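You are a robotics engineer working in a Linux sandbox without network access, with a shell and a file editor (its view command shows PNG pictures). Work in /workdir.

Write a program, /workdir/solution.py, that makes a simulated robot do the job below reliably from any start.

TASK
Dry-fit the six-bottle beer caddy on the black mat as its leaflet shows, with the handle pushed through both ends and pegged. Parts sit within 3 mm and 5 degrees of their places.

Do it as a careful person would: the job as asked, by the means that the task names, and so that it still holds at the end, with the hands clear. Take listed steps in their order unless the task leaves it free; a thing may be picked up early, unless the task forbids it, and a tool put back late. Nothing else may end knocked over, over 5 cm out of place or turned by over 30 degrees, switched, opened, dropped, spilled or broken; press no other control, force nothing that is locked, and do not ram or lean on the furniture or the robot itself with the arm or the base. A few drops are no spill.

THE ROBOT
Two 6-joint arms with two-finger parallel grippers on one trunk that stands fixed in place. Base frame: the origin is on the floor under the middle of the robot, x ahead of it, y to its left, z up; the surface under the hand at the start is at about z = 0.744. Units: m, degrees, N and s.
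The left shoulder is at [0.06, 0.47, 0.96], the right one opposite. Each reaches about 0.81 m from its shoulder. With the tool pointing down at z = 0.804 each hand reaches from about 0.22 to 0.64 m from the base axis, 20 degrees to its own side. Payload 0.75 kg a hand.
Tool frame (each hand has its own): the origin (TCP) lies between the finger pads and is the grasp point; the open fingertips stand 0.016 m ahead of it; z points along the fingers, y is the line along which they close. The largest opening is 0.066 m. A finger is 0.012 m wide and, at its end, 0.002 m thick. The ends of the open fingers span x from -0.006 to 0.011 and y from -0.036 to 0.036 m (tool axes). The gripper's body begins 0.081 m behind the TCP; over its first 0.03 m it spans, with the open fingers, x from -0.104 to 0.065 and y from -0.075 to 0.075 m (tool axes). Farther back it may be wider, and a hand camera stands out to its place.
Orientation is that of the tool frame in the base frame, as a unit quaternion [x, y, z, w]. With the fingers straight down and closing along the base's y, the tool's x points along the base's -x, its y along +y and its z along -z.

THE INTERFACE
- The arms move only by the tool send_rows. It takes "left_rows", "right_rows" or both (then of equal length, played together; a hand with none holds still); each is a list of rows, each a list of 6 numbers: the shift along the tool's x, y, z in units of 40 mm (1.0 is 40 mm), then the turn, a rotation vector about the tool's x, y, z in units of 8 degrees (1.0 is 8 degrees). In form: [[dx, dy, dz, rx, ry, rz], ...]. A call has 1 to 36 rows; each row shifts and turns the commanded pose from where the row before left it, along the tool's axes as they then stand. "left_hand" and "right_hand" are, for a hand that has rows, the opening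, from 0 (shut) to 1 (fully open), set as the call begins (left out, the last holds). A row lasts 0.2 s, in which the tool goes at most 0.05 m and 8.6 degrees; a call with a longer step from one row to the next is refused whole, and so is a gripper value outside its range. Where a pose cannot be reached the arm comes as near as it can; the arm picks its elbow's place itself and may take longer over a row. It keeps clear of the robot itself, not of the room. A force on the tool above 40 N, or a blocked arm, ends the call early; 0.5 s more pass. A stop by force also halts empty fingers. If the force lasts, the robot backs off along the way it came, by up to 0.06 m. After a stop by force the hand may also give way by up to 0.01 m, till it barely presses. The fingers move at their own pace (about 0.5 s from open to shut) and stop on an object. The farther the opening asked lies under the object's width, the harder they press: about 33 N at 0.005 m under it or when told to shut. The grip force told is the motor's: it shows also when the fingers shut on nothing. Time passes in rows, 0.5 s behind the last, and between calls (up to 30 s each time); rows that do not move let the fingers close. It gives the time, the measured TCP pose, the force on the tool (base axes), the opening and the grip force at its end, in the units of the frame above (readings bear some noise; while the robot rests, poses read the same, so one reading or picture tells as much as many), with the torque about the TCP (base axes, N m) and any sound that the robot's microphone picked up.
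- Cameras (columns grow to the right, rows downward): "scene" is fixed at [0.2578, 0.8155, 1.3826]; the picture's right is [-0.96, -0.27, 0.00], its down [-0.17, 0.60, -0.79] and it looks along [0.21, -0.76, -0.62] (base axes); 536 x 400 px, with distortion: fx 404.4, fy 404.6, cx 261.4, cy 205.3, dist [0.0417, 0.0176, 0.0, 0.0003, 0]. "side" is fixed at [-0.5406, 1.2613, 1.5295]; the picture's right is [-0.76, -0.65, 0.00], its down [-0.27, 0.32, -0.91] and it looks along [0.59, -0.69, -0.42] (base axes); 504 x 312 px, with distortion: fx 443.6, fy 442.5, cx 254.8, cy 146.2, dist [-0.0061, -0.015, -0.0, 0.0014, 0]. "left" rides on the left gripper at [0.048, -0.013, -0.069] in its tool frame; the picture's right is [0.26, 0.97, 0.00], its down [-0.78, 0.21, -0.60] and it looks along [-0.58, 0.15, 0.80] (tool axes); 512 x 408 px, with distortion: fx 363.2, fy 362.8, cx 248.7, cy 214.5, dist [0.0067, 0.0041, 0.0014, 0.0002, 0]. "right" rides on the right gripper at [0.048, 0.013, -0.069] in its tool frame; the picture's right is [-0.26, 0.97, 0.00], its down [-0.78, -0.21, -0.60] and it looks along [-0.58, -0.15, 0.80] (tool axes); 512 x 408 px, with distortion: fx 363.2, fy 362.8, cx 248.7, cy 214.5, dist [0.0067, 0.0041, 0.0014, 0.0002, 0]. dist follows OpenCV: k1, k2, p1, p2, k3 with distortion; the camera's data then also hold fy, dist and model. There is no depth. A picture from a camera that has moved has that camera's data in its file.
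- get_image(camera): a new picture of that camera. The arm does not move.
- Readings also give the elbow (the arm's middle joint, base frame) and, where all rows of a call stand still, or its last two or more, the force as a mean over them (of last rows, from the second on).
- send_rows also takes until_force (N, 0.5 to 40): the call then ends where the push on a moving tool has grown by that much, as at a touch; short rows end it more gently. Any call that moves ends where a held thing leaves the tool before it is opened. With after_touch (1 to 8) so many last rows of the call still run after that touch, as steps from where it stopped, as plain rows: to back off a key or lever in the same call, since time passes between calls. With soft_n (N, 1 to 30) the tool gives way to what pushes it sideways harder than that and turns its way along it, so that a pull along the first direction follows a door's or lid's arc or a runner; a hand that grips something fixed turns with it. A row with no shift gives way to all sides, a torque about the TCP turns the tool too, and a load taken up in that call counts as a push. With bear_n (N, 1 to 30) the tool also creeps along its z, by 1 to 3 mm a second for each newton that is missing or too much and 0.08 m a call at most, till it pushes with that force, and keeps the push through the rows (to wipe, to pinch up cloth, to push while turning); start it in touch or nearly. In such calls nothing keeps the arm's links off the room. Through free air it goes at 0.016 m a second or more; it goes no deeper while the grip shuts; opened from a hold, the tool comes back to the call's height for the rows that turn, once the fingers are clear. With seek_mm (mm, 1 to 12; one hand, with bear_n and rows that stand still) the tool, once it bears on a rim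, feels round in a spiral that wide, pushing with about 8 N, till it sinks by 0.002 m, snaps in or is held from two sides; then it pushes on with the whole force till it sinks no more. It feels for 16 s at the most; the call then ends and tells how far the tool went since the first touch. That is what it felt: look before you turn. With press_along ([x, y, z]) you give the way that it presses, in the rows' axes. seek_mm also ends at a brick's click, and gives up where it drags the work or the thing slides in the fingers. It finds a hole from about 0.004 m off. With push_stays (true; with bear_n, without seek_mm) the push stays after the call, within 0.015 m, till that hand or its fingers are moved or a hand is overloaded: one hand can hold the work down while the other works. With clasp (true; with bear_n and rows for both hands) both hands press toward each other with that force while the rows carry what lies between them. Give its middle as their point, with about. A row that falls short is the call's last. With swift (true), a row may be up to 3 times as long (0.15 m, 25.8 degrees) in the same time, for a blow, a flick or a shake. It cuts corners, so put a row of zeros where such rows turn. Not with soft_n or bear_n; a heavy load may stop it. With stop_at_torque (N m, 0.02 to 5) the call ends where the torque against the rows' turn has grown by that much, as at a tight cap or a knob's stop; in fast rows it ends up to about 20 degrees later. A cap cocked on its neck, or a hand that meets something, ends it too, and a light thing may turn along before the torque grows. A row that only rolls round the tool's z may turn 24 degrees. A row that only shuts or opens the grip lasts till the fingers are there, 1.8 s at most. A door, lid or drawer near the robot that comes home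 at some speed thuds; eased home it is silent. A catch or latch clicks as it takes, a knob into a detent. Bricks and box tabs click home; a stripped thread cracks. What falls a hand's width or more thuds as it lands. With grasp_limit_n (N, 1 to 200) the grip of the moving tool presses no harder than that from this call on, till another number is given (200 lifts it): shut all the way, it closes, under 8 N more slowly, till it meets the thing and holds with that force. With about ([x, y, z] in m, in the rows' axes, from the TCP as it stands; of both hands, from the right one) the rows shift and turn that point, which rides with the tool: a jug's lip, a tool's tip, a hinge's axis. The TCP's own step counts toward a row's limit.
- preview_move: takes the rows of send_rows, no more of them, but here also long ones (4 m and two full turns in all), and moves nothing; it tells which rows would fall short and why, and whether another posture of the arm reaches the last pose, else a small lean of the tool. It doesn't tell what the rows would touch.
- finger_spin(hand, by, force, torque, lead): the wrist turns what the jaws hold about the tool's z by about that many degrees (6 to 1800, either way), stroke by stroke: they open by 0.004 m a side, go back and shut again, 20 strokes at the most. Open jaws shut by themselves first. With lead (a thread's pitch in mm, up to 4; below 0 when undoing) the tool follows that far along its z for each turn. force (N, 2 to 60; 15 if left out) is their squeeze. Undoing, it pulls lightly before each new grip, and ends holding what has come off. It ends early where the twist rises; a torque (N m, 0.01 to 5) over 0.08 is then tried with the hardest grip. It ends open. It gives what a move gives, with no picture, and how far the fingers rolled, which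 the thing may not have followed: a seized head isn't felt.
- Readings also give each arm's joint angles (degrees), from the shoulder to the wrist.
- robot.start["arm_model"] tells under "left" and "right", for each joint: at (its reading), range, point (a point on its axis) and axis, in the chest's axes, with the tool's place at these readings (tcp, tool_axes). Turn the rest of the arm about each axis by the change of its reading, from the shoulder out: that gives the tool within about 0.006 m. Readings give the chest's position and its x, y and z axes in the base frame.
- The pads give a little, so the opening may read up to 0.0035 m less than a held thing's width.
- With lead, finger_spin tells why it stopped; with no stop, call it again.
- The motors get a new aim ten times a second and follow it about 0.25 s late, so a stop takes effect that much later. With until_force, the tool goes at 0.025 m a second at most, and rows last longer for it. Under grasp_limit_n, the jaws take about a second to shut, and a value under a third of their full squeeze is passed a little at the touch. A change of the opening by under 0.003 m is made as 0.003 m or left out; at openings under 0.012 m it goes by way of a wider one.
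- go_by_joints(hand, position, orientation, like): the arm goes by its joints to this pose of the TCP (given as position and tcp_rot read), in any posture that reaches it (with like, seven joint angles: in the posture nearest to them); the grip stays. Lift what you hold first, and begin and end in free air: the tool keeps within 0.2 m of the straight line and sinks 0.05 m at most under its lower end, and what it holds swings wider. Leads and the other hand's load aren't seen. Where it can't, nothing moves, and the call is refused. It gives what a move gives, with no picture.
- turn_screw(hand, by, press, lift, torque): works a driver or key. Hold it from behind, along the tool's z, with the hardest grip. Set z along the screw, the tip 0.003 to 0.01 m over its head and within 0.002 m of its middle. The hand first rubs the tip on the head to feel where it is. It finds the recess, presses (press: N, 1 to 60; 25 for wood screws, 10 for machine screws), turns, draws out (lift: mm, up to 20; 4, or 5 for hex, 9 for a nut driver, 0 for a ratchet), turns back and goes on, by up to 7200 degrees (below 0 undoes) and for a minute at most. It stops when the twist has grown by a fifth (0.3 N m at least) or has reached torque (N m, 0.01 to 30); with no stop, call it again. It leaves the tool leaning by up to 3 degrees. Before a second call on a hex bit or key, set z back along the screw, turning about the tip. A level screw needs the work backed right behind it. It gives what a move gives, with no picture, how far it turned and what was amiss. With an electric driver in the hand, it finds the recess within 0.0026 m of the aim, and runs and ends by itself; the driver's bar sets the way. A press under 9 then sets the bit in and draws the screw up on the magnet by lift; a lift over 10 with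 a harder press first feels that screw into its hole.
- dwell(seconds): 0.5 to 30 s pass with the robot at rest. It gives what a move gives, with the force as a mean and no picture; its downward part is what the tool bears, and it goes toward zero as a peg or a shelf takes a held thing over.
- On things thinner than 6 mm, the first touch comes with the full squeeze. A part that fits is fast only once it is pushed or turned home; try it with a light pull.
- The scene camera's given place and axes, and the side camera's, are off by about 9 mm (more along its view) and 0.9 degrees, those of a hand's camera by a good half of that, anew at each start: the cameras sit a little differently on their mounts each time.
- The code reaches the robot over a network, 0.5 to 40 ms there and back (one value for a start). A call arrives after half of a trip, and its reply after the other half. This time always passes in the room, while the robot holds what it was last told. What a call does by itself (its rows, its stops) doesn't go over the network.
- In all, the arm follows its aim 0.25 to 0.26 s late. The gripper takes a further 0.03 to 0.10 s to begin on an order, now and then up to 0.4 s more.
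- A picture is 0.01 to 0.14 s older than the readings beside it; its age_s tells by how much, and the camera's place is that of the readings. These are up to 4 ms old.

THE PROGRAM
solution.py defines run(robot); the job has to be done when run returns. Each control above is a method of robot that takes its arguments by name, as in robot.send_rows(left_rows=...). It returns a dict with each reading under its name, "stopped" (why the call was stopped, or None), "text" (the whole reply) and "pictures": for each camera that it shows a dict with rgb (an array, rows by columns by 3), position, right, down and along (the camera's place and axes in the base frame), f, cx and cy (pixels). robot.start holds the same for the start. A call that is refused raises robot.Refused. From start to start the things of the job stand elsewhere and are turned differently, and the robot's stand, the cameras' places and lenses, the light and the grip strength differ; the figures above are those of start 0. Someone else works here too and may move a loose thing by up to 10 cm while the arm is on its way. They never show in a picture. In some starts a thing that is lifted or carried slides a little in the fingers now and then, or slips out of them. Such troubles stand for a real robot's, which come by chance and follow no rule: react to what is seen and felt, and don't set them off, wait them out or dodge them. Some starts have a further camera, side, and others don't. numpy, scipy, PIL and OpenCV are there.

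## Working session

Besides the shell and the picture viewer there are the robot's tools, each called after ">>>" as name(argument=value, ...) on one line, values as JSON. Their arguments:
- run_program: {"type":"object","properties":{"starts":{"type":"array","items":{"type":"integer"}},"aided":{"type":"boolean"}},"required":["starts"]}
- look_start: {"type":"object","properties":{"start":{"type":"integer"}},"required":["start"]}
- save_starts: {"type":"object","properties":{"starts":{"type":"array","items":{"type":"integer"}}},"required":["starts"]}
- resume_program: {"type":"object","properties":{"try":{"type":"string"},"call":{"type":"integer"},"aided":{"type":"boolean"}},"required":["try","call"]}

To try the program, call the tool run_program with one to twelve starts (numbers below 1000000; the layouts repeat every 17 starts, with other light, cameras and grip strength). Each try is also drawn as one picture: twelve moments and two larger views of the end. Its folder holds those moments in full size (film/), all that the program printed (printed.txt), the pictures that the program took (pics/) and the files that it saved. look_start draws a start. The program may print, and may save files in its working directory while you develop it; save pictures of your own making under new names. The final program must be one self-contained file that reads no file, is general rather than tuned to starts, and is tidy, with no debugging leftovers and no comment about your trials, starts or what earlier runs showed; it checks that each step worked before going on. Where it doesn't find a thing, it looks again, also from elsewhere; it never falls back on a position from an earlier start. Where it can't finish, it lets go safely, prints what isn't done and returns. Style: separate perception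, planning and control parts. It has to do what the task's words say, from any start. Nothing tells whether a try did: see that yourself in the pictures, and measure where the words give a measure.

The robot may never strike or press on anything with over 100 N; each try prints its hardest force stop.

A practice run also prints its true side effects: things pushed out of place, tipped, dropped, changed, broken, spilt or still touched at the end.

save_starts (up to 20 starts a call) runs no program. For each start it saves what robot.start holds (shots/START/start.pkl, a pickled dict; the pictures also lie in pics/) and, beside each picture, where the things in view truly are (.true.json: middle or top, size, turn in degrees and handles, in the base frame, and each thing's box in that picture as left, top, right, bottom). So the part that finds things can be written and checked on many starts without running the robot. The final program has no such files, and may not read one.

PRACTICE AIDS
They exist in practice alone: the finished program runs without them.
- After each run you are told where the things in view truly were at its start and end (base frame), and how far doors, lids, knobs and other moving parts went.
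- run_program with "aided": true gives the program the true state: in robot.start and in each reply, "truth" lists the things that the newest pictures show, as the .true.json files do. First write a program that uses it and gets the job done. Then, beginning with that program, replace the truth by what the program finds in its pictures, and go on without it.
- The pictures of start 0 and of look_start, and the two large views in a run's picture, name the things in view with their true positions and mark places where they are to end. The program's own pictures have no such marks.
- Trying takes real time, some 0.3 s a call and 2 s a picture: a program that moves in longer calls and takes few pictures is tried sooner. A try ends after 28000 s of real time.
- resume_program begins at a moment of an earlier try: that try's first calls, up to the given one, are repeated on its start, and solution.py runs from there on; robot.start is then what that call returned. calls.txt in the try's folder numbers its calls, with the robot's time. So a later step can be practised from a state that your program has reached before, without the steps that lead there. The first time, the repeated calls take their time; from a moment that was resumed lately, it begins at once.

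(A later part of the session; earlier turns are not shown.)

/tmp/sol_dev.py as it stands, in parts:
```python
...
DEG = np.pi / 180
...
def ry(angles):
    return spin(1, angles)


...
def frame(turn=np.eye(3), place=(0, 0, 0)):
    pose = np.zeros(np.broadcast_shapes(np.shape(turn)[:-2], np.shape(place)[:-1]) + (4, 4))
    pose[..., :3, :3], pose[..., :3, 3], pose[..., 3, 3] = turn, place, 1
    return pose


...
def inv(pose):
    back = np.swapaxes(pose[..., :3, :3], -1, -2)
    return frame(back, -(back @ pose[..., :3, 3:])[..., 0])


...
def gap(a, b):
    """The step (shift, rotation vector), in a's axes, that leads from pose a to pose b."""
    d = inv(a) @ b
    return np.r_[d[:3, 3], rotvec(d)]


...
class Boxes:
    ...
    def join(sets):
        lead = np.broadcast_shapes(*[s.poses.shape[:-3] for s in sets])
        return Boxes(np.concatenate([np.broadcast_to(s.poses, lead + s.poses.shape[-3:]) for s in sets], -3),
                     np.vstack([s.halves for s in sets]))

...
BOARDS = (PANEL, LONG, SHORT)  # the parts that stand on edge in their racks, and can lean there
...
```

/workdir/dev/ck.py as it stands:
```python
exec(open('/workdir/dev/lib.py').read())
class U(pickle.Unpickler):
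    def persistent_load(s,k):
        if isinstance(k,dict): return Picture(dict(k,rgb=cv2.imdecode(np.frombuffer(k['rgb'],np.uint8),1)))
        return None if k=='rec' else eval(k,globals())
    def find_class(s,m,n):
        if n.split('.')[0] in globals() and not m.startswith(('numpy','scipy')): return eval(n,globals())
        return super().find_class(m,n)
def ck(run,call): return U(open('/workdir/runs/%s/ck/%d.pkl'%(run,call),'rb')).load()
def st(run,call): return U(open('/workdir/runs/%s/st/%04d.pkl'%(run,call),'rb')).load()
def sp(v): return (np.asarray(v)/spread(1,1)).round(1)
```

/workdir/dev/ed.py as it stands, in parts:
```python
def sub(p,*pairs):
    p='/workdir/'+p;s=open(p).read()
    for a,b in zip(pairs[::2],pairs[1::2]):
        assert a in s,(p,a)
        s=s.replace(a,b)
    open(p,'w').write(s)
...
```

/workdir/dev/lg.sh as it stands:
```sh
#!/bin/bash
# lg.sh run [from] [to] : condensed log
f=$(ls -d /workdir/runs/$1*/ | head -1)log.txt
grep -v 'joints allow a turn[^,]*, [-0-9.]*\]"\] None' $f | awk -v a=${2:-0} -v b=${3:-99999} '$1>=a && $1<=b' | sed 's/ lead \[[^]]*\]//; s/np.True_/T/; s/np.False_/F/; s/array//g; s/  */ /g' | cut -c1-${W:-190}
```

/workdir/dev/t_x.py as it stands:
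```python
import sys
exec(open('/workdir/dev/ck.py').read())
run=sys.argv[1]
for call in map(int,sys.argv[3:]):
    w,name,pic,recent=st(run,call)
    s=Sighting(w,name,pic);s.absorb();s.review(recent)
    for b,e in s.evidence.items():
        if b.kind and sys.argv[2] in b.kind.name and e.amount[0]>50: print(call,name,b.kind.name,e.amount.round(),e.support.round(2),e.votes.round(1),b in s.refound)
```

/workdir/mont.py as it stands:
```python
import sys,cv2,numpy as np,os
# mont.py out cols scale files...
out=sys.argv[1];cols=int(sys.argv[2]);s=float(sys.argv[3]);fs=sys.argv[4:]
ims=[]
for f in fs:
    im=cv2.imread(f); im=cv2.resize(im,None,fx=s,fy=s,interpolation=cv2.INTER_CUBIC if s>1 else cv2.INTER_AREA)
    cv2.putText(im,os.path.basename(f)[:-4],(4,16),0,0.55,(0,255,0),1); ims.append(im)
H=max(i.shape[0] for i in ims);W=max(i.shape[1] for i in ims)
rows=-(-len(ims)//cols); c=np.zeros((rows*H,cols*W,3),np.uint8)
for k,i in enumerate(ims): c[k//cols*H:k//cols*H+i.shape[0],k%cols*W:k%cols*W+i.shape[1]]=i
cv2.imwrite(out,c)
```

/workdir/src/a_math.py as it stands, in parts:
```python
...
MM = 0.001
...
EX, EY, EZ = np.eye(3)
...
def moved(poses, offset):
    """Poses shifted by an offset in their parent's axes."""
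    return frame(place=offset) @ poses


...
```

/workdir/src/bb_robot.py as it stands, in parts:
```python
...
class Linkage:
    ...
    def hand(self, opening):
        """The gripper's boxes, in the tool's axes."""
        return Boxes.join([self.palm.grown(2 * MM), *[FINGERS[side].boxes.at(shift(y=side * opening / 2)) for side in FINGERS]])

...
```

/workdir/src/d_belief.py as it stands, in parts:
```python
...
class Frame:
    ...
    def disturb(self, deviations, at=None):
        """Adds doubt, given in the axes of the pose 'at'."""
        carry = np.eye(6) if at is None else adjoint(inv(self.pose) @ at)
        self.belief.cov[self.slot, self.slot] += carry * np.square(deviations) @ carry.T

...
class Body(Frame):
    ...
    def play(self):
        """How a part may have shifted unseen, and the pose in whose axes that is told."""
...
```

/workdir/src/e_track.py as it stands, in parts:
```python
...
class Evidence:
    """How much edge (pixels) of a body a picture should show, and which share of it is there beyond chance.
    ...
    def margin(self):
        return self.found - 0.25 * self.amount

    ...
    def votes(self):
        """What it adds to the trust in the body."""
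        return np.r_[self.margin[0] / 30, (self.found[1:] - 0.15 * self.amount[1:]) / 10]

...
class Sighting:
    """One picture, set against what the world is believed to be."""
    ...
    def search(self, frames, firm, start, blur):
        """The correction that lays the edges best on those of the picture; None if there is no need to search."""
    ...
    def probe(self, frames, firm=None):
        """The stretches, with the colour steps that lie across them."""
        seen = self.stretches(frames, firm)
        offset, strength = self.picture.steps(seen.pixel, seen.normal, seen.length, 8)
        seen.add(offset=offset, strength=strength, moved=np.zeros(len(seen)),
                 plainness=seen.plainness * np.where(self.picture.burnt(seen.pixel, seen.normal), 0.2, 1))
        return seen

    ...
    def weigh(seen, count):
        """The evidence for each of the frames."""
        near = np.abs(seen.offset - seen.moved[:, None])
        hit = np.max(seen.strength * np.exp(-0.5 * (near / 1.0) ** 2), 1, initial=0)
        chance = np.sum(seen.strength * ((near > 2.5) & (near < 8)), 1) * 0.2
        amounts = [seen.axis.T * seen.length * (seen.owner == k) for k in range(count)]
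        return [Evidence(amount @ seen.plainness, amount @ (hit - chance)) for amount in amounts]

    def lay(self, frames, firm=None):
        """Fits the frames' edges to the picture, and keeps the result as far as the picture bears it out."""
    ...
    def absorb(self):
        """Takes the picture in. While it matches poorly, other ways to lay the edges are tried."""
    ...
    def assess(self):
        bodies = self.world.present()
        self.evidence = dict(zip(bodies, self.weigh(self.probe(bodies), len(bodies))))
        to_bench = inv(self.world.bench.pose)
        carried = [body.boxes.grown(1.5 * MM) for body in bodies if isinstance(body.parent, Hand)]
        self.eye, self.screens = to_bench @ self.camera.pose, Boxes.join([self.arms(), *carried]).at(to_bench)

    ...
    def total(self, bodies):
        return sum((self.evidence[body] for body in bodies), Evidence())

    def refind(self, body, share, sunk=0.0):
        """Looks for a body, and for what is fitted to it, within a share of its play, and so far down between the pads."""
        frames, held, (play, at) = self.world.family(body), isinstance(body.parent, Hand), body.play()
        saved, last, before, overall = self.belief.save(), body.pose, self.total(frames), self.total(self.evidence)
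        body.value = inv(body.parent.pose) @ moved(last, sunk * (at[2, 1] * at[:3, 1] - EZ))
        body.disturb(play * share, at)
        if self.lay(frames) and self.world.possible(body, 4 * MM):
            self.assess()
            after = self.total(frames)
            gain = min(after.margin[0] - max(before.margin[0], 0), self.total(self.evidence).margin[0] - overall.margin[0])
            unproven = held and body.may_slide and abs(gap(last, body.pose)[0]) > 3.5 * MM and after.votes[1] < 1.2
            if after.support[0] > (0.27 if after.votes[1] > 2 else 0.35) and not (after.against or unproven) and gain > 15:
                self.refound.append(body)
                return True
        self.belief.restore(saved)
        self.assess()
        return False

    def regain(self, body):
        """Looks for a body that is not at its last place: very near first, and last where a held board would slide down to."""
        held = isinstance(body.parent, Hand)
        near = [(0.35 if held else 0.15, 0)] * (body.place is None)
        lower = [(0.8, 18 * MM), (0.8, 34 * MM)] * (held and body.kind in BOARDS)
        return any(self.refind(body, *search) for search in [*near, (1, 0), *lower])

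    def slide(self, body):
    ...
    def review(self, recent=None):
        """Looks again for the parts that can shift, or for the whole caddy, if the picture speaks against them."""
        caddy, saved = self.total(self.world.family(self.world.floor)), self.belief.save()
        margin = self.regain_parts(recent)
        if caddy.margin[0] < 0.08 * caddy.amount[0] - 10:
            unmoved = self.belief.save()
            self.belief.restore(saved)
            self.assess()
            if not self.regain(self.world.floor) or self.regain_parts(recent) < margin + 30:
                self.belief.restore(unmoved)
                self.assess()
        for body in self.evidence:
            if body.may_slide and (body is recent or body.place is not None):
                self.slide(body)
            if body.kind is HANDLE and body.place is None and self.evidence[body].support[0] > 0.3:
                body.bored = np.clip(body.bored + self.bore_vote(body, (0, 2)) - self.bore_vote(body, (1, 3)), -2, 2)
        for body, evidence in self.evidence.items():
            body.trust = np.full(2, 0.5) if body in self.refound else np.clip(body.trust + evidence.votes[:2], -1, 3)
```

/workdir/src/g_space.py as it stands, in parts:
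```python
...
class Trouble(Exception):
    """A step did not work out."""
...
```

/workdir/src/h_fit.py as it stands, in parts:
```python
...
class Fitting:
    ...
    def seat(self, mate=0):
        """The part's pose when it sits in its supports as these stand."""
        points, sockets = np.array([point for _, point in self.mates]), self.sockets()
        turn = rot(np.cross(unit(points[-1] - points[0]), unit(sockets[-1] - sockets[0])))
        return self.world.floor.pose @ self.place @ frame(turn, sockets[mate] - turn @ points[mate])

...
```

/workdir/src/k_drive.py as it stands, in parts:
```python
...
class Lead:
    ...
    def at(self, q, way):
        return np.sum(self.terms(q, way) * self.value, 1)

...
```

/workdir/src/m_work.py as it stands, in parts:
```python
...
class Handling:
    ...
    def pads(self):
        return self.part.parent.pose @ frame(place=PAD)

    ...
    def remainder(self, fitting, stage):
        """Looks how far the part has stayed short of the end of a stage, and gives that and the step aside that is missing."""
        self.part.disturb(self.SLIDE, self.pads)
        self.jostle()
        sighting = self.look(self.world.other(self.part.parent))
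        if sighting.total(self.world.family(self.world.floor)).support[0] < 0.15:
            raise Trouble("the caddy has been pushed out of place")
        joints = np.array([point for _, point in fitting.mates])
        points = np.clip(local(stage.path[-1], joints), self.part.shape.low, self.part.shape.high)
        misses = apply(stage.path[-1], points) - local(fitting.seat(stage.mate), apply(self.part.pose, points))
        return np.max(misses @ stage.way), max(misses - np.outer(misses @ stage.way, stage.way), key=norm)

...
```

```bash
cd /workdir; cat dev/s.sh; ls runs/064_start216 runs/064_start216/ck | tr '\n' ' '; W=190 dev/lg.sh 064_start216 520 560 | grep -v "travel\|glide" | head -70
```

```text
#!/bin/bash
# s.sh RUN step: key lines of one step
awk "/CHECKPOINT $2 /{f=1} f&&/CHECKPOINT $(($2+1)) /{exit} f" runs/$1/log.txt | grep -E "${P:-remainder|TROUBLE|  fit [a-z]|  take [a-z]|regain|adopt|slide|seek|back_out|put_down}" | sed 's/  */ /g; s/array//g; s/np\.//g' | cut -c1-${W:-150}
runs/064_start216: calls.txt ck film film.png joints.pkl log.txt ov pics printed.txt solution.py st  runs/064_start216/ck: 0.pkl 128.pkl 14.pkl 173.pkl 232.pkl 266.pkl 310.pkl 394.pkl 432.pkl 463.pkl 488.pkl 523.pkl 545.pkl 576.pkl 83.pkl  520 936 look -> left floor0 610/0.54 end_panel1 872/0.45 red_slat0 231/0.42 pale_slat0 98/0.42 pale_slat2 779/0.73 peg1 136/0.58 | inhand [-0.6 -0.1 -0.1 -0.6 0.8 0.1]
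 520 936 remainder -> 1.3 of 7.5 astray 1.0 off [-0.8 -0.3 0. 0.3 -0.7 0.1]
 520 936 stroke -> True
 521 937 grip -> right F [5. 2. 2.] w 12.0
 523 939 look -> left floor0 611/0.53 end_panel1 916/0.39 red_slat0 222/0.59 pale_slat0 98/0.44 pale_slat2 657/0.70 peg1 136/0.62
 523 939 fit -> (([-0.2, 0.1, -0.2, 0. , -0.3, 0.3]), 'floor', ([ 0.9, 0.5, 0.7, 0.4, 0.1, -3.7]))
 523 939 adopt -> ('pale_slat2', T, ([-0.2, 0.1, -0.2, 0. , -0.3, 0.3]))
 523 939 CHECKPOINT 12 pale slat 523
 523 946 plan -> [('left', 0.0)]
 523 946 take pale_slat3 left c[18. 0. 7.] tilt 15 head 180 q[ 9. 34. 99. 3. 62. 8.] cost 0.0
 525 950 look -> left pale_slat3 900/0.78
 527 953 look -> left pale_slat3 1237/0.57
 528 953 settle [ 0.1 0.7 0.3 -0.1 0. -0.1]
 528 953 settle -> [ 0.1 0.7 0.3 -0.1 0. -0.1]
 529 954 take -> [ 0.1 -0. 0.1 0. -0. 0. ]
 530 954 plan -> [('left', 4.1)]
 530 954 fit pale_slat3 fitting 1.0 left c[18. -0. 7.] tilt 14 head -92 q[ 43. 53. 43. 11. 75. 128.] cost 4.1
 531 957 line_up 
 531 958 best -> right promise 1.27
 534 964 look -> right floor0 311/0.63 end_panel0 1177/0.62 end_panel1 620/0.43 long_divider0 146/0.62 short_divider0 107/0.61 short_divider1 221/0.51! red_slat1 604/0.62 pale_slat1 470/0.65
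 536 967 look -> right floor0 311/0.64 end_panel0 1131/0.61 end_panel1 442/0.51 long_divider0 146/0.56 short_divider0 107/0.63 short_divider1 221/0.49! red_slat1 605/0.64 pale_slat1 459/0.68
 536 967 settle [ 2.2 -3.6 7.3 0.4 -0.4 -0.9]
 539 969 settle -> [0.4 1.1 0.8 0.1 0. 0.1]
 540 971 look -> right floor0 311/0.66 end_panel0 1160/0.58 end_panel1 453/0.45 long_divider0 146/0.52 short_divider0 107/0.60 short_divider1 225/0.51! red_slat1 604/0.59 pale_slat1 459/0.61
 540 971 settle [ 0.8 0.5 0.7 -0.1 0. 0.2]
 540 971 settle -> [ 0.8 0.5 0.7 -0.1 0. 0.2]
 540 971 line_up -> doubt 0.69
 540 971 stroke 
 542 979 regain -> ('pale_slat3', False)
 542 980 look -> right floor0 312/0.69 end_panel0 1021/0.66 end_panel1 457/0.34 short_divider0 73/0.55 short_divider1 69/0.62 red_slat1 605/0.65 pale_slat1 460/0.63 pale_slat3 698/0.02! top_
 542 980 remainder -> 6.5 of 7.5 astray 2.9 off [ 0.3 -2.1 5.4 0.4 -0.5 -0.3]
 542 980 stroke -> True
 543 981 grip -> left F [-18. 17. -1.] w 40.1
 545 984 look -> right floor0 323/0.65 end_panel0 1126/0.64 end_panel1 563/0.34 long_divider0 62/0.52 short_divider1 62/0.12! red_slat1 438/0.66 pale_slat1 460/0.64 pale_slat2 126/-0.05! pal
 545 984 fit -> (([ 1. , 0.3, 0.1, 1.9, -0.2, -0.2]), 'floor', ([ 0.7, 0.4, 0.7, 0.4, 0.1, -3.6]))
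 545 984 adopt -> ('pale_slat3', T, ([ 1. , 0.3, 0.1, 1.9, -0.2, -0.2]))
 545 984 CHECKPOINT 13 top rail 545
 545 984 plan -> [('right', 3.7)]
 545 984 take top_rail0 right c[-126. 0. 0.] tilt 52 head 91 q[ 28. 41. 109. 91. 45. -141.] cost 3.7
 547 988 look -> right floor0 591/0.69 end_panel0 953/0.55 end_panel1 492/0.38 red_slat1 174/0.60 pale_slat1 227/0.61 pale_slat3 276/0.06! top_rail0 584/0.66 top_rail1 648/0.59 handle0 264/0
 549 990 look -> right floor0 411/0.66 end_panel0 206/0.65 end_panel1 428/0.38 red_slat1 209/0.74 pale_slat1 186/0.69 pale_slat3 214/0.34 top_rail0 626/0.57 top_rail1 582/0.57
 550 991 settle [-0.3 2. 1.8 -0.1 -0.2 0.2]
 553 992 settle -> [-0.1 -0.2 -1.3 0.4 0. 0.3]
 554 993 take -> [-0.2 -0. 1.4 -0. -0.1 -0. ]
 555 994 plan -> [('right', 10.4)]
 555 994 fit top_rail0 fitting 0.0 right c[-125. -0. -1.] tilt 52 head 87 q[ 17. 62. 40. 54. 66. -87.] cost 10.4
 557 1000 line_up 
 557 1001 best -> left promise 1.55
 560 1004 look -> left floor0 305/0.06! end_panel0 833/0.61 end_panel1 300/0.40 long_divider0 644/0.73 short_divider0 185/0.71 short_divider1 498/0.56 red_slat0 482/0.66 red_slat1 162/0.53 p
```

```bash
cd /workdir; W=260 dev/lg.sh 064_start216 540 545 | grep -v "look"; python3 mont.py v/a.png 2 1.3 runs/064_start216/ov/0540_right.jpg runs/064_start216/ov/0542_right.jpg runs/064_start216/ov/0545_right.jpg runs/064_start216/ov/0547_right.jpg; grep -n "def slat_fittings" -A32 src/h_fit.py
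```

```text
 540 971 settle [ 0.8 0.5 0.7 -0.1 0. 0.2]
 540 971 settle -> [ 0.8 0.5 0.7 -0.1 0. 0.2]
 540 971 line_up -> doubt 0.69
 540 971 stroke 
 541 976 glide -> left err [-2.2 -0.5 5.1] 0.7 F [-17. 16. 0.] w 11.0
 542 979 regain -> ('pale_slat3', False)
 542 980 remainder -> 6.5 of 7.5 astray 2.9 off [ 0.3 -2.1 5.4 0.4 -0.5 -0.3]
 542 980 stroke -> True
 543 981 grip -> left F [-18. 17. -1.] w 40.1
 544 982 glide -> left err [-0.1 -0.4 -0.2] 0.2 F [ 1. -1. -7.] w 40.1
 545 984 fit -> (([ 1. , 0.3, 0.1, 1.9, -0.2, -0.2]), 'floor', ([ 0.7, 0.4, 0.7, 0.4, 0.1, -3.6]))
 545 984 adopt -> ('pale_slat3', T, ([ 1. , 0.3, 0.1, 1.9, -0.2, -0.2]))
 545 984 CHECKPOINT 13 top rail 545
 545 984 plan -> [('right', 3.7)]
 545 984 take top_rail0 right c[-126. 0. 0.] tilt 52 head 91 q[ 28. 41. 109. 91. 45. -141.] cost 3.7
142:def slat_fittings(world, place):
143-    """One tenon is lowered beside its post and laid against it, and the shoulder leans that panel outward as far as the other
144-    end needs room to do the same. The posts lead the tenons into the slots. Where the hand cannot follow, the slat slides down;
145-    where it is held by a tenon, that end stays so high that the fingers remain above the post."""
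146-    lift, outward = 118 - place[2, 3] / MM, np.array([np.sign(place[1, 3]), 1])
147-
148-    def fitting(end, drop, last=-23):
149-        def stages(wiggle):
150-            spare = made.span() / MM - 2 * MORTISE
151-            ahead, back, beside, against = 0.5 + wiggle - spare, -1 - spare, -2.5, 1 + wiggle
152-            clear = min(-5, ahead)
153-            strokes = [(clear, (beside, 5), (beside, 14)), (clear, (beside, -8), (beside, 7)), (clear, (against, -9), (beside, 7)),
154-                       (ahead, (against, -9), (beside, 6)), (ahead, (against, -9), (beside, -7)),
155-                       (ahead, (against, -9), (against, -8)), (back - 2.5, (against, -11), (against, -10)),
156-                       (back - 2.5, (against, -22), (against, last + 3)), (back, (wiggle / 2, -27), (wiggle / 2, last - wiggle))]
157-            path = [spanning(end, lift, along, outward * first, outward * second) for along, first, second in strokes]
158-            seated = shift(x=-end * spare / 2 * MM, z=(drop - 1) * MM)
159-            lowering = [Stage(0, None, [path[-1], seated], 4)] if drop < lift - 26 else []
160-            return [Stage(0, spread((0.8, 1, 2), (1, 0.5, 0.35)), path, 7.5), *lowering]
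161-
162-        entry = spanning(end, lift, 0, (0, 25), (0, 30))
163-        made = Fitting(world, place, panel_mates(world, place, end, 100), entry, stages, drop / 15 + 0.6 * (last + 23), away_from(end))
164-        return made
165-
166-    ways = [(drop,) for drop in range(0, int(lift) - 30, 22)] + [(lift - 26, last) for last in (-23, -19, -17, -15)]
167-    return [fitting(end, *way) for end in (1, -1) for way in ways]
168-
169-
170-def rail_fittings(world, place):
171-    def fitting(end):
172-        def stages(wiggle):
173-            first = [(0, 4, 17), (0, -1.5, 12), (wiggle, -2.5, 11), (-wiggle, -3.5, 10), (0, -5, 8), (0, -8, 5)]
174-            second = [(0, -8, 5), (0, -9, -1.5), (wiggle, -9, -2.5), (-wiggle, -9, -3.5), (0, -9, -5), (0, -9, -9)]
```

View /workdir/v/a.png

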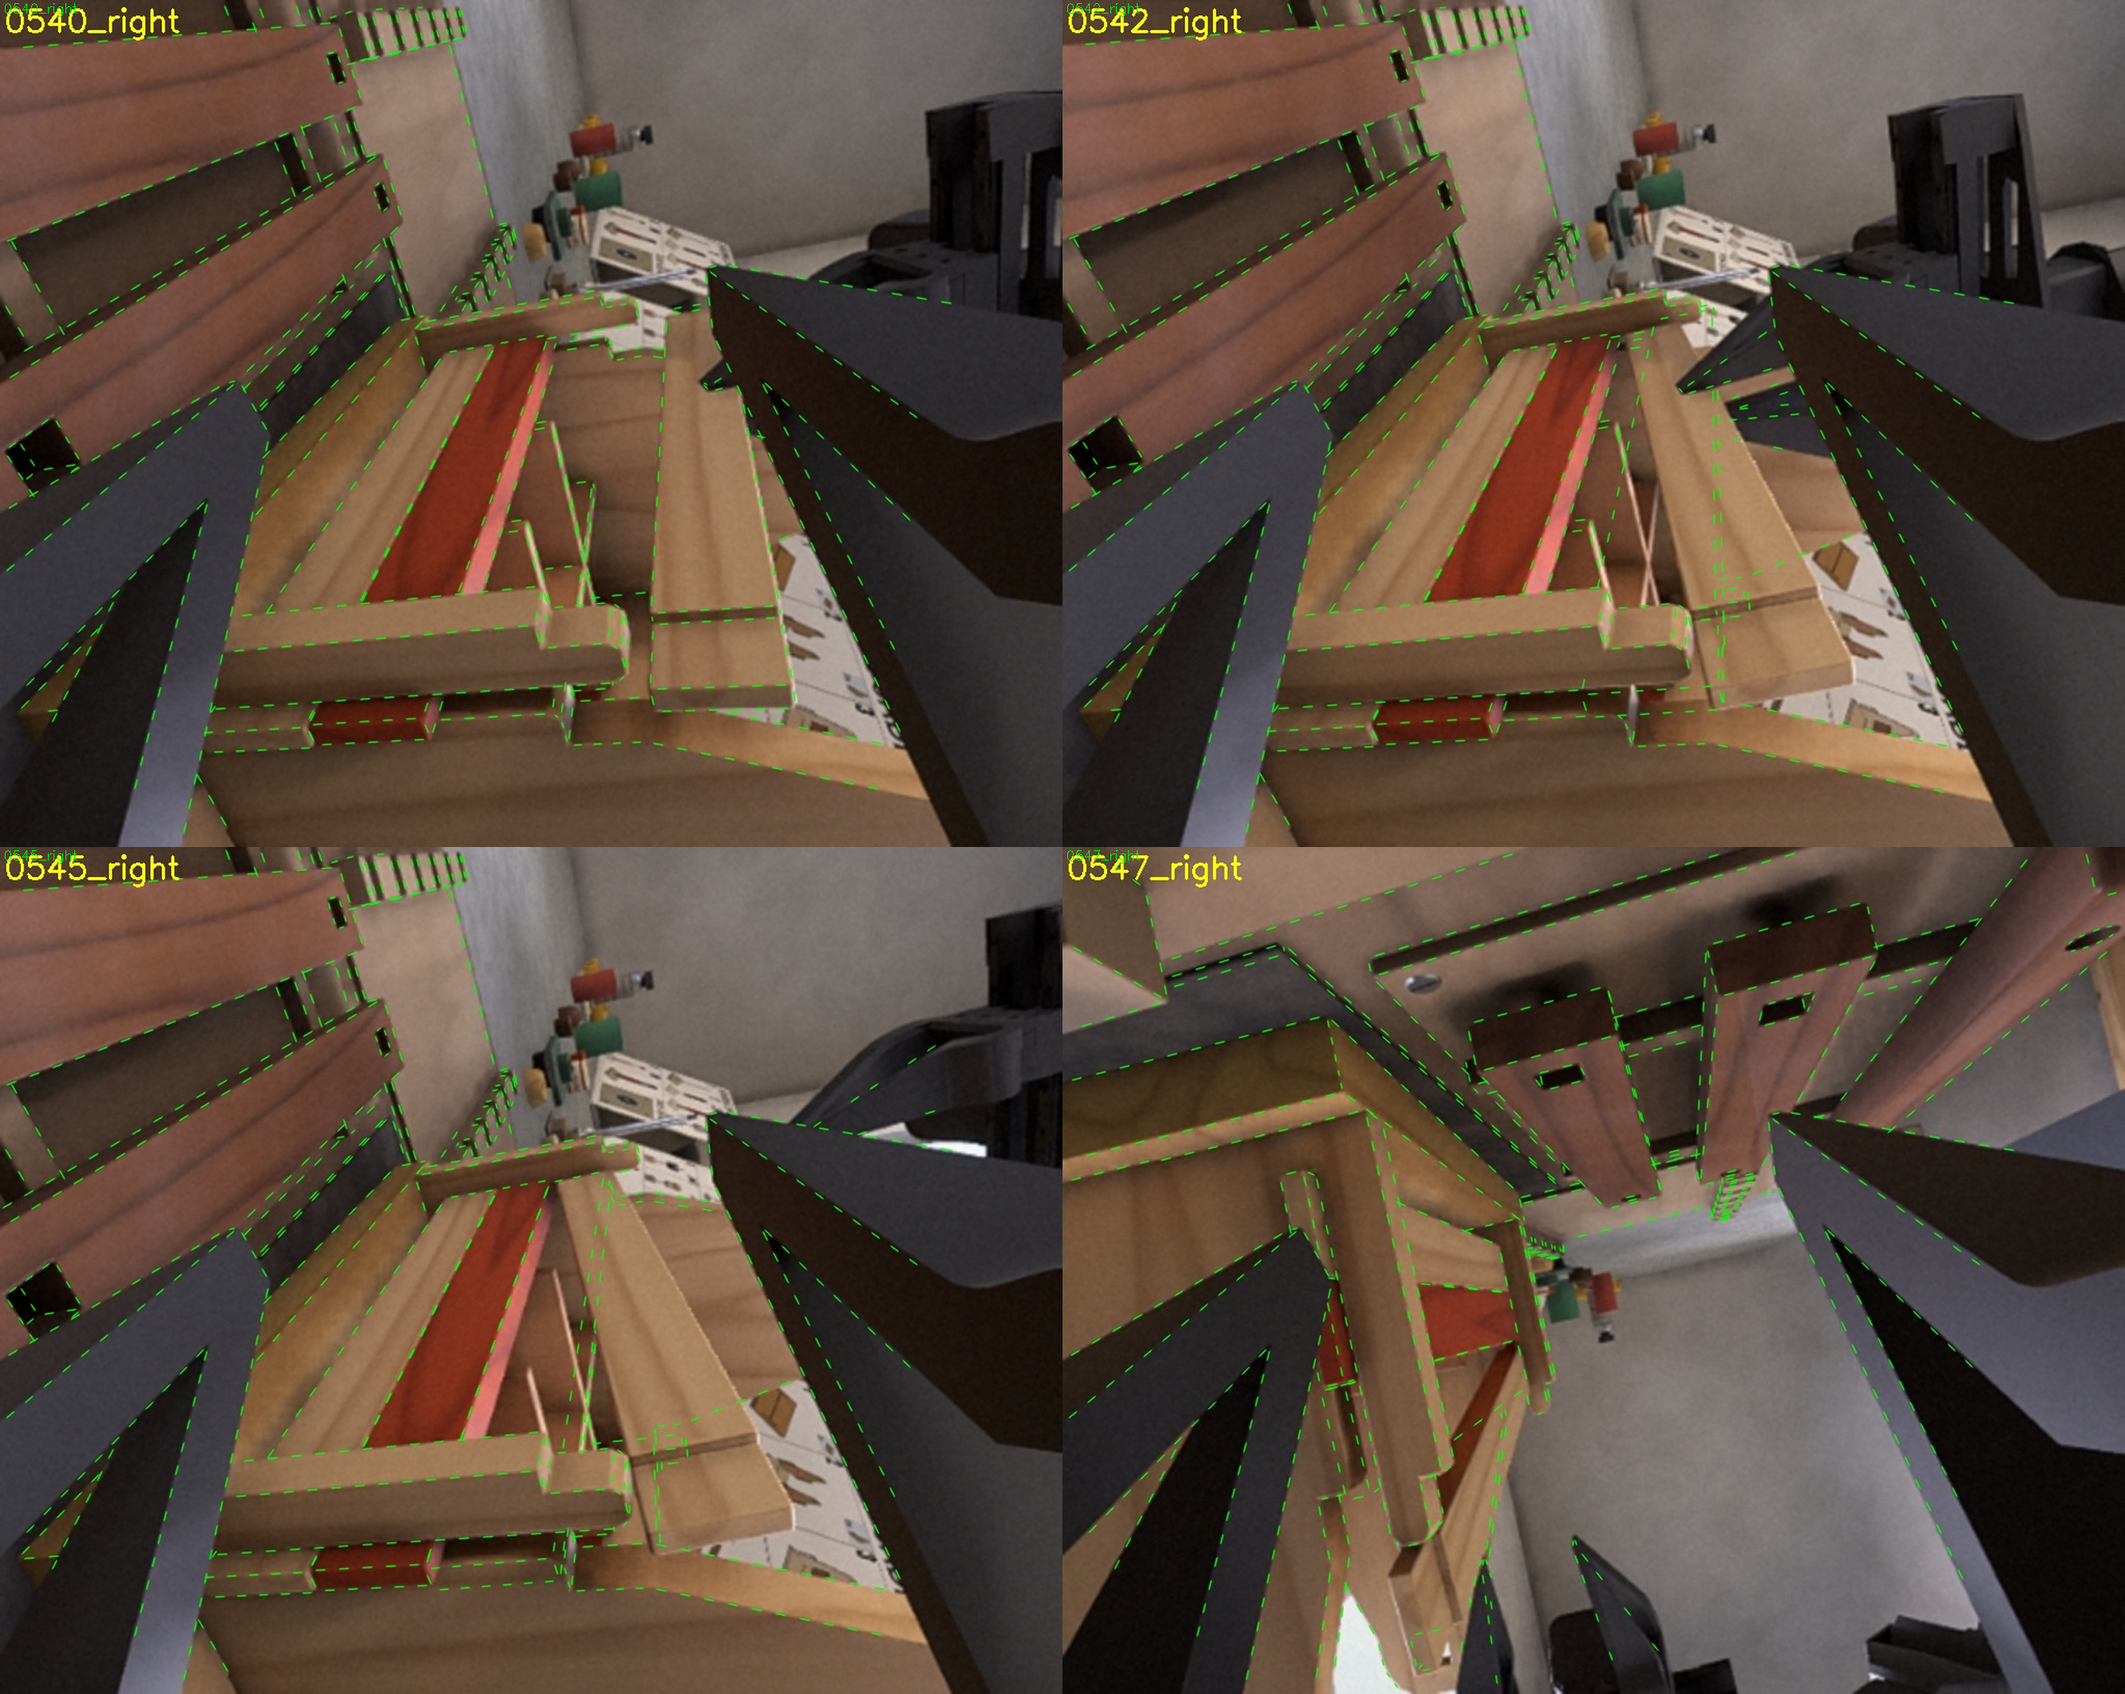

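```bash
cd /workdir; cat > dev/t_rem.py <<'E'
import re,sys,glob,collections
import numpy as np
rem=collections.defaultdict(list); seat=collections.defaultdict(list)
for f in sorted(glob.glob('runs/*/log.txt')):
    run=f.split('/')[1]
    if run[:3]<sys.argv[1]: continue
    part=None; last=None; L=open(f).read().split('\n')
    for i,l in enumerate(L):
        m=re.search(r' fit (\w+) fitting',l)
        if m: part=m.group(1)
        if ' look -> ' in l: last=l
        if part and last and (' remainder -> ' in l or re.search(r' fit -> \(',l)):
            m=re.search(part+r' (\d+)/(-?[\d.]+)(!?)',last)
            a,s,b=(int(m.group(1)),float(m.group(2)),m.group(3)) if m else (0,0,'')
            if 'remainder' in l:
                ok=next((x for x in L[i+1:i+12] if 'stroke ->' in x or 'TROUBLE' in x),'')
                rem[part.rstrip('0123')].append((s,a,b,run,l.split()[0],'True' in ok))
            else: seat[part.rstrip('0123')].append((s,a,b,run,l.split()[0]))
for name,d in (('rem',rem),('seat',seat)):
  for k,v in d.items():
    s=np.array([x[0] for x in v])
    print(name,k,len(v),np.percentile(s,[1,5,25,50]).round(2),' '.join('%s:%s %.2f/%d%s%s'%(x[3][:3]+x[3][9:],x[4],x[0],x[1],x[2],'T' if len(x)>5 and x[5] else '') for x in sorted(v)[:7]))
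E
python3 dev/t_rem.py 058; python3 dev/t_x.py 064_start216 "pale" 542 545 547
```

```text
rem end_panel 175 [0.44 0.49 0.53 0.56] 064220:111 0.42/818!T 064216:125 0.44/1278T 064212:84 0.44/1709T 061195:167 0.45/930T 063205:101 0.45/1043T 062203:87 0.47/2023T 061194:150 0.48/1213T
rem long_divider 58 [0.42 0.44 0.51 0.53] 058192:156 0.40/973T 064214:167 0.43/483T 064216:225 0.43/514T 061195:199 0.44/510T 063206:241 0.47/815T 062198:233 0.47/1033T 063208:146 0.48/653T
rem short_divider 212 [0.49 0.54 0.59 0.63] 061200:187 0.45/437T 064221:242 0.47/469T 063207:316 0.49/503T 058181:223 0.51/263!T 063210:171 0.51/454T 064219:210 0.52/755T 061196:217 0.53/426T
rem pale_slat 226 [0.46 0.55 0.61 0.66] 064216:542 0.02/698!T 064212:280 0.33/304!T 061200:478 0.45/835!T 061200:476 0.48/684T 063194:274 0.50/265T 058191:499 0.50/401 063205:243 0.53/352T
rem red_slat 117 [0.54 0.56 0.64 0.68] 064219:364 -0.05/401!T 064216:481 0.54/501T 061200:343 0.55/219T 064218:407 0.55/261T 064212:339 0.55/361T 063210:317 0.56/734T 064217:367 0.56/986T
rem top_rail 261 [0.42 0.5  0.57 0.61] 061196:585 0.36/620T 063210:441 0.39/1007T 058181:495 0.41/597T 063210:443 0.42/977T 058181:493 0.43/620T 063209:474 0.46/144T 064219:655 0.46/906T
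rem handle 287 [0.44 0.56 0.7  0.79] 064212:566 -0.06/270!T 064212:608 0.40/212T 063208:574 0.42/259T 061199:603 0.44/338T 061199:600 0.47/263T 058189:637 0.48/192T 063208:570 0.50/211T
rem peg 185 [0.   0.   0.51 0.6 ] 058189:687 0.00/0T 058189:689 0.00/0T 063194:644 0.00/0T 063194:646 0.00/0T 063209:759 0.00/0T 063209:761 0.00/0T 063210:691 0.00/0T
seat end_panel 72 [0.45 0.48 0.52 0.55] 064212:87 0.44/1757 064220:114 0.45/848 061195:170 0.46/996 064216:128 0.47/1454 061200:87 0.48/1351 062203:90 0.48/2054 063209:126 0.49/1100
seat long_divider 55 [0.34 0.5  0.54 0.57] 062198:368 0.28/1150 062202:155 0.39/746 063208:161 0.49/802 061195:206 0.50/910 064221:206 0.51/911 064213:163 0.51/1044 062198:303 0.51/1173
seat short_divider 63 [0.49 0.53 0.58 0.6 ] 064221:245 0.47/596 064212:188 0.51/605 062202:192 0.52/652 058181:226 0.53/383 061200:190 0.53/569 064215:313 0.54/402 063208:198 0.54/577
seat pale_slat 121 [0.   0.29 0.59 0.67] 061195:312 0.00/0 063206:356 0.00/0 064216:391 0.00/0 063205:247 0.07/355! 063211:260 0.25/144 058191:678 0.25/829 063207:362 0.29/95
seat red_slat 60 [0.   0.   0.55 0.62] 061196:469 0.00/0 061199:364 0.00/0 063206:429 0.00/0 064212:342 0.00/0 064219:373 0.00/0 064218:410 0.40/228 058191:894 0.40/245
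seat top_rail 57 [0.4  0.46 0.54 0.58] 061196:588 0.39/620 063210:446 0.40/986 063206:559 0.44/691 058181:500 0.46/576 064216:576 0.49/457 063207:575 0.49/733 064220:416 0.50/957
seat handle 61 [0.6  0.66 0.72 0.81] 058192:589 0.58/349 064213:664 0.62/444 063208:591 0.64/283 064213:593 0.66/435 064220:646 0.67/551 064215:687 0.68/500 063209:662 0.68/620
seat peg 56 [0.38 0.44 0.55 0.6 ] 063210:696 0.32/84 064219:785 0.43/223 064214:707 0.44/60 064219:815 0.44/146 063206:717 0.46/215 058190:688 0.50/179 063210:660 0.50/245
542 right pale slat [460.  61. 223. 176.] [0.63 0.54 0.63 0.67] [ 5.9  2.4 10.6  9.1] False
542 right pale slat [698.  78. 144. 477.] [ 0.02  0.1   0.1  -0.01] [-5.3 -0.4 -0.8 -7.8] False
545 right pale slat [460.  61. 223. 176.] [0.64 0.54 0.63 0.69] [ 5.9  2.4 10.6  9.5] False
545 right pale slat [127.   9.  16. 102.] [-0.05 -0.13 -0.12 -0.03] [-1.3 -0.2 -0.4 -1.8] False
545 right pale slat [620.  69. 159. 393.] [0.31 0.28 0.41 0.27] [1.2 0.9 4.1 4.7] False
547 right pale slat [227.  13. 111. 103.] [0.61 0.48 0.53 0.71] [2.7 0.4 4.3 5.8] False
547 right pale slat [277.  18. 122. 137.] [ 0.06 -0.25 -0.11  0.25] [-1.8 -0.7 -3.2  1.3] False
```

```bash
cd /workdir; cat > dev/t_need.py <<'E'
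import re,sys,glob,collections
exec(open('/workdir/dev/ck.py').read())
out=collections.defaultdict(list)
for run in sys.argv[1:]:
    L=open('runs/%s/log.txt'%run).read().split('\n'); part=None
    for l in L:
        m=re.search(r' fit (\w+) fitting',l)
        if m: part=m.group(1)
        if ' look -> ' in l: last=int(l.split()[0])
        if part and re.search(r' fit -> \(',l) and 'handle' not in part:
            w,name,pic,recent=st(run,last)
            s=Sighting(w,name,pic);s.absorb();s.review(recent)
            e=s.evidence[recent]; a=s.total(s.evidence).margin[0]
            recent.lost=True; s.assess(); b=s.total(s.evidence).margin[0]
            out[part.rstrip('0123')].append(((a-b),e.amount[0],e.support[0],run[9:],last))
for k,v in out.items():
    print(k,len(v),' '.join('%s:%d %d(%d %.2f)'%(x[3],x[4],x[0],x[1],x[2]) for x in sorted(v)[:9]))
E
time python3 dev/t_need.py $(ls runs | grep "^06[34]")
```

```text
end_panel 36 220:114 394(848 0.45) 214:150 499(1107 0.50) 209:126 556(1100 0.49) 205:104 587(1129 0.49) 217:92 597(1493 0.55) 211:104 647(1608 0.50) 213:127 666(1332 0.58) 212:122 674(1025 0.70) 217:134 679(1517 0.54)
long_divider 18 214:178 313(695 0.54) 220:141 373(910 0.52) 208:161 391(802 0.49) 221:206 403(911 0.51) 205:129 442(868 0.59) 207:222 451(902 0.61) 210:137 451(894 0.54) 216:232 473(918 0.60) 213:163 498(1044 0.51)
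short_divider 36 194:242 151(303 0.68) 215:313 157(402 0.54) 209:191 182(522 0.55) 212:188 183(605 0.51) 213:248 188(417 0.65) 217:246 197(602 0.57) 221:245 198(596 0.47) 211:215 198(541 0.59) 206:282 213(400 0.64)
pale_slat 72 216:545 -120(620 0.31) 205:247 -77(355 0.07) 206:356 0(0 0.00) 216:391 0(0 0.00) 211:260 11(144 0.25) 207:362 12(95 0.29) 212:283 14(91 0.31) 219:264 14(127 0.36) 213:306 26(97 0.48)
red_slat 36 219:373 -2(30 0.16) 212:342 1(22 0.32) 206:429 1(11 0.39) 220:297 32(116 0.42) 208:341 36(112 0.49) 216:463 44(94 0.58) 218:410 61(228 0.40) 207:431 66(172 0.46) 215:409 91(344 0.51)
top_rail 35 209:481 61(135 0.65) 206:559 207(691 0.44) 216:576 215(457 0.49) 206:585 236(565 0.56) 220:416 245(957 0.50) 207:575 261(733 0.49) 212:470 271(576 0.54) 208:493 275(596 0.54) 210:446 313(986 0.40)
peg 34 214:707 9(60 0.44) 210:696 16(84 0.32) 212:677 27(118 0.63) 219:815 32(146 0.44) 217:718 34(74 0.77) 215:797 34(88 0.61) 207:846 34(131 0.55) 208:722 37(110 0.59) 194:649 40(97 0.63)
real	1m35.556s
user	2m48.577s
sys	0m1.309s
```

```bash
cd /workdir; cat > dev/t_y.py <<'E'
import sys
exec(open('/workdir/dev/ck.py').read())
for run,call in (('064_start216',542),('064_start219',364),('064_start212',566)):
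  for share in (1,1,1.5,1.5):
    w,name,pic,recent=st(run,call)
    s=Sighting(w,name,pic);s.absorb(); s.rng=np.random.default_rng(np.random.randint(1000))
    last=recent.pose; pl,at=recent.play(); recent.disturb(pl*share,at); ok=s.lay([recent]); s.assess(); e=s.evidence[recent]
    print(run,share,ok,sp(gap(last,recent.pose)),e.amount[0].round(),e.support.round(2),e.votes.round(1))
E
python3 dev/t_y.py
```

```text
064_start216 1 False [0. 0. 0. 0. 0. 0.] 698.0 [ 0.02  0.1   0.1  -0.01] [-5.3 -0.4 -0.8 -7.8]
064_start216 1 True [-0.2 -0.5 -0.5 -0.1  1.2 -0.3] 684.0 [0.08 0.23 0.18 0.02] [-3.8  0.6  0.4 -5.7]
064_start216 1.5 False [0. 0. 0. 0. 0. 0.] 698.0 [ 0.02  0.1   0.1  -0.01] [-5.3 -0.4 -0.8 -7.8]
064_start216 1.5 True [ 7.4 -0.3 -0.3  0.8  1.2 -1.1] 733.0 [ 0.02  0.05  0.06 -0.  ] [-5.6 -0.9 -1.5 -7. ]
064_start219 1 False [0. 0. 0. 0. 0. 0.] 401.0 [-0.05 -0.06 -0.07 -0.01] [-4.1 -0.8 -5.5 -1.9]
064_start219 1 False [0. 0. 0. 0. 0. 0.] 401.0 [-0.05 -0.06 -0.07 -0.01] [-4.1 -0.8 -5.5 -1.9]
064_start219 1.5 False [0. 0. 0. 0. 0. 0.] 401.0 [-0.05 -0.06 -0.07 -0.01] [-4.1 -0.8 -5.5 -1.9]
064_start219 1.5 False [0. 0. 0. 0. 0. 0.] 401.0 [-0.05 -0.06 -0.07 -0.01] [-4.1 -0.8 -5.5 -1.9]
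064_start212 1 True [ 6.7  1.1  0.4  0.9 -0.1 -0.3] 270.0 [0.73 0.74 0.76 0.71] [ 4.3  0.3  4.7 10.6]
064_start212 1 True [ 5.3  1.2  0.3  1.3 -0.4 -0.6] 273.0 [0.72 0.68 0.77 0.71] [ 4.3  0.2  4.9 10.5]
064_start212 1.5 True [ 6.6  1.6  0.1  1.9 -0.3 -0.5] 263.0 [0.8  0.73 0.83 0.78] [ 4.8  0.3  5.4 11.4]
064_start212 1.5 True [ 6.4  1.6  0.1  2.1 -0.4 -0.5] 264.0 [0.8  0.74 0.83 0.79] [ 4.8  0.3  5.4 11.4]
```

```bash
cd /workdir; cat > dev/t_y.py <<'E'
import sys
exec(open('/workdir/dev/ck.py').read())
run,call='064_start216',542
for ang in (-14,-11,-8,-5,5,8,11,14):
    w,name,pic,recent=st(run,call)
    s=Sighting(w,name,pic);s.absorb()
    last=recent.pose; pl,at=recent.play()
    recent.value=inv(recent.parent.pose)@at@frame(ry(ang*DEG))@inv(at)@last
    recent.disturb(pl*0.4,at); ok=s.lay([recent]); s.assess(); e=s.evidence[recent]
    print(ang,ok,sp(gap(last,recent.pose)),e.amount[0].round(),e.support.round(2),e.votes.round(1))
E
python3 dev/t_y.py; W=200 dev/lg.sh 063_start205 245 252 | grep -v "travel\|glide" | cut -c1-250
```

```text
-14 False [-2.1  0.  -4.   0.2 14.   0. ] 561.0 [ 0.08 -0.07  0.1   0.08] [-3.2 -0.9 -1.3 -1.9]
-11 False [-1.6  0.  -3.2  0.2 11.   0. ] 583.0 [0.02 0.04 0.02 0.01] [-4.6 -0.7 -3.1 -4. ]
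-8 False [-1.1  0.  -2.3  0.1  8.   0. ] 596.0 [ 0.09  0.26  0.17 -0.01] [-3.3  0.8  0.5 -5.1]
-5 False [-0.6  0.  -1.5  0.1  5.   0. ] 611.0 [ 0.04  0.35  0.09 -0.05] [-4.4  1.4 -1.  -7.3]
5 True [-1.4  0.6  3.1  0.3 -9.7  0.3] 860.0 [0.64 0.61 0.56 0.67] [11.1  5.5  7.6 28.8]
8 True [-1.5  0.6  3.1  0.3 -9.7  0.3] 860.0 [0.64 0.6  0.56 0.68] [11.2  5.3  7.4 29.5]
11 True [-1.4  0.6  3.   0.3 -9.7  0.3] 859.0 [0.64 0.6  0.55 0.68] [11.2  5.3  7.4 29.5]
14 True [-1.6  0.6  2.9  0.2 -9.8  0.3] 859.0 [0.63 0.6  0.56 0.66] [10.9  5.3  7.4 28.5]
 246 380 regain -> ('pale_slat0', False)
 246 380 look -> left floor0 308/0.59 end_panel1 868/0.56 pale_slat0 91/0.03!
 247 381 regain -> ('pale_slat0', False)
 247 381 look -> left floor0 308/0.61 end_panel1 801/0.52 pale_slat0 355/0.07!
 247 381 fit -> (([-3. , -0.2, 0.2, -0. , 0.2, 0.4]), 'floor', ([ 0.9, -0.6, 0.4, 0.2, 0.1, -4.5]))
 247 381 inspect pale_slat0 trust [0. 0.]
 247 382 best -> right promise 1.69
 251 386 regain -> ('pale_slat0', False)
 251 386 look -> right floor0 153/0.31 end_panel0 379/0.48 end_panel1 333/0.49 long_divider0 1067/0.69 short_divider0 611/0.67 short_divider1 642/0.74 pale_slat0 847/0.50!
 251 386 inspect -> trust [ 3. -0.41]
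 251 386 adopt -> ('pale_slat0', T, ([-3. , 0.6, 0.1, 1.5, 0.4, 0.3]))
 251 386 CHECKPOINT 8 pale slat 251
 251 390 plan -> [('left', 2.4)]
 251 390 take pale_slat1 left c[0. 0. 7.] tilt 23 head 179 q[ 20. 39. 90. 8. 73. -164.] cost 2.4
```

```bash
cd /workdir; grep -n "def about" -A4 src/a_math.py; grep -n "def moved" -A6 src/a_math.py; grep -n "refind\|regain" src/*.py dev/trace.py dev/ex6.py | cut -c1-150; python3 - <<'E'
exec(open('dev/ed.py').read())
sub('src/e_track.py','''    def refind(self, body, share, sunk=0.0):
        """Looks for a body, and for what is fitted to it, within a share of its play, and so far down between the pads."""''',
'''    def refind(self, body, share, step=np.eye(4)):
        """Looks for a body, and for what is fitted to it, within a share of its play around where a step takes it."""''',
'''inv(body.parent.pose) @ moved(last, sunk * (at[2, 1] * at[:3, 1] - EZ))''','''inv(body.parent.pose) @ step @ last''',
'''        """Looks for a body that is not at its last place: very near first, and last where a held board would slide down to."""
        held = isinstance(body.parent, Hand)
        near = [(0.35 if held else 0.15, 0)] * (body.place is None)
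        lower = [(0.8, 18 * MM), (0.8, 34 * MM)] * (held and body.kind in BOARDS)
        return any(self.refind(body, *search) for search in [*near, (1, 0), *lower])
''','''        """Looks for a body that is not at its last place: very near first, and last where it would sink or swing to in a hand."""
        held, (_, at) = isinstance(body.parent, Hand), body.play()
        if body.kind in BOARDS:
            steps = frame(place=np.outer([18 * MM, 34 * MM], at[2, 1] * at[:3, 1] - EZ))
        else:
            steps = at @ frame(ry(np.array([9, -9, 20, -20]) * DEG)) @ inv(at)
        near = [(0.35 if held else 0.15,)] * (body.place is None)
        return any(self.refind(body, *search) for search in [*near, (1,), *[(0.7, step) for step in steps] * held])

    def see_through(self, body):
        """Nothing speaks for a body if the picture shows more of what it would hide than of itself."""
        others = [each for each in self.evidence if each is not body]
        body.lost = True
        without = sum(self.weigh(self.probe(others), len(others)), Evidence())
        body.lost = False
        if without.margin[0] > self.total(self.evidence).margin[0] + 20:
            self.evidence[body] = Evidence(self.evidence[body].amount)
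''','''        for body, evidence in self.evidence.items():
            body.trust''','''        if recent in self.evidence and recent is not self.world.floor and recent not in self.refound:
            self.see_through(recent)
        for body, evidence in self.evidence.items():
            body.trust''')
sub('src/m_work.py','''            raise Trouble("the caddy has been pushed out of place")
''','''            raise Trouble("the caddy has been pushed out of place")
        if sighting.evidence[self.part].margin[0] < -25:
            return np.inf, np.zeros(3)
''')
E
python3 build.py dev/trace.py dev/ex6.py;  python3 dev/t_x.py 064_start216 "pale" 542 545 547;python3 dev/t_x.py 064_start219 "red" 364;python3 dev/t_x.py 064_start212 "handle" 566;  W=200 dev/lg.sh 064_start219 362 375 | grep -v "travel\|glide" | cut -c1-200
```

```text
100:def about(point, turn):
101-    """The motion that turns space about a point."""
102-    return frame(turn, point - turn @ point)
103-
104-
113:def moved(poses, offset):
114-    """Poses shifted by an offset in their parent's axes."""
115-    return frame(place=offset) @ poses
116-
117-
118-def grid(*values):
119-    """Every combination of the values, as one flat array for each."""
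src/e_track.py:224:    def refind(self, body, share, sunk=0.0):
src/e_track.py:242:    def regain(self, body):
src/e_track.py:247:        return any(self.refind(body, *search) for search in [*near, (1, 0), *lower])
src/e_track.py:288:    def regain_parts(self, recent):
src/e_track.py:292:                self.regain(part)
src/e_track.py:298:        margin = self.regain_parts(recent)
src/e_track.py:303:            if not self.regain(self.world.floor) or self.regain_parts(recent) < margin + 30:
dev/trace.py:55:wrap(Sighting,'regain',None,lambda S,r,b,*a:(overlay(S,'%04d_regain'%STATE['rec'].n),nm(b),r)[1:])
dev/trace.py:78:    if not np.array_equal(p,b.pose): say('regain slide True',nm(b),sp(gap(p,b.pose)))
3686 lines
542 right pale slat [460.  61. 223. 176.] [0.63 0.54 0.63 0.67] [ 5.9  2.4 10.6  9.1] False
542 right pale slat [856. 117. 185. 554.] [0.62 0.56 0.49 0.68] [10.6  4.8  6.4 29.2] True
545 right pale slat [460.  61. 223. 176.] [0.64 0.54 0.63 0.69] [ 5.9  2.4 10.6  9.5] False
545 right pale slat [127.   9.  16. 102.] [-0.05 -0.13 -0.12 -0.03] [-1.3 -0.2 -0.4 -1.8] False
545 right pale slat [620.  69. 159. 393.] [0. 0. 0. 0.] [-5.2 -1.  -2.4 -5.9] False
547 right pale slat [227.  13. 111. 103.] [0.61 0.48 0.53 0.71] [2.7 0.4 4.3 5.8] False
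547 right pale slat [277.  18. 122. 137.] [ 0.06 -0.25 -0.11  0.25] [-1.8 -0.7 -3.2  1.3] False
364 left red slat [161.  13. 100.  49.] [0.67 0.63 0.68 0.66] [2.3 0.6 5.3 2.5] True
566 left handle [271.   5.  75. 191.] [0. 0. 0. 0.] [-2.3 -0.1 -1.1 -2.9] False
 362 735 settle -> [-0.1 1.2 2.3 0.6 0.2 0. ]
 362 735 line_up -> doubt 1.03
 362 735 stroke 
 364 745 regain -> ('red_slat1', False)
 364 745 look -> left floor0 71/0.67 end_panel1 952/0.55 red_slat1 401/-0.05! | inhand [-0.1 0. 1.2 -0.5 4.9 -0.5]
 364 745 remainder -> 0.2 of 7.5 astray 1.4 off [-0.5 -1. -0.2 0.2 0.2 0.1]
 364 745 stroke -> True
 365 747 grip -> right F [-11. -2. 2.] w 10.3
 366 748 grip -> right F [0. 1. 0.] w 7.0
 368 750 grip -> right F [ 3. 2. -5.] w 10.3
 369 750 grip -> right F [ 3. 2. -4.] w 7.0
 371 752 grip -> right F [18. 4. -8.] w 13.9
 373 755 look -> left floor0 95/0.57 end_panel1 1116/0.50
 373 755 fit -> (([-1.1, -0.3, 0.2, 0.7, 0.2, 0.2]), 'floor', ([-0.1, -2. , 0.8, 0.3, 0.1, -4.3]))
 373 755 inspect red_slat1 trust [0. 0.05]
 373 755 best -> right promise 1.38
```

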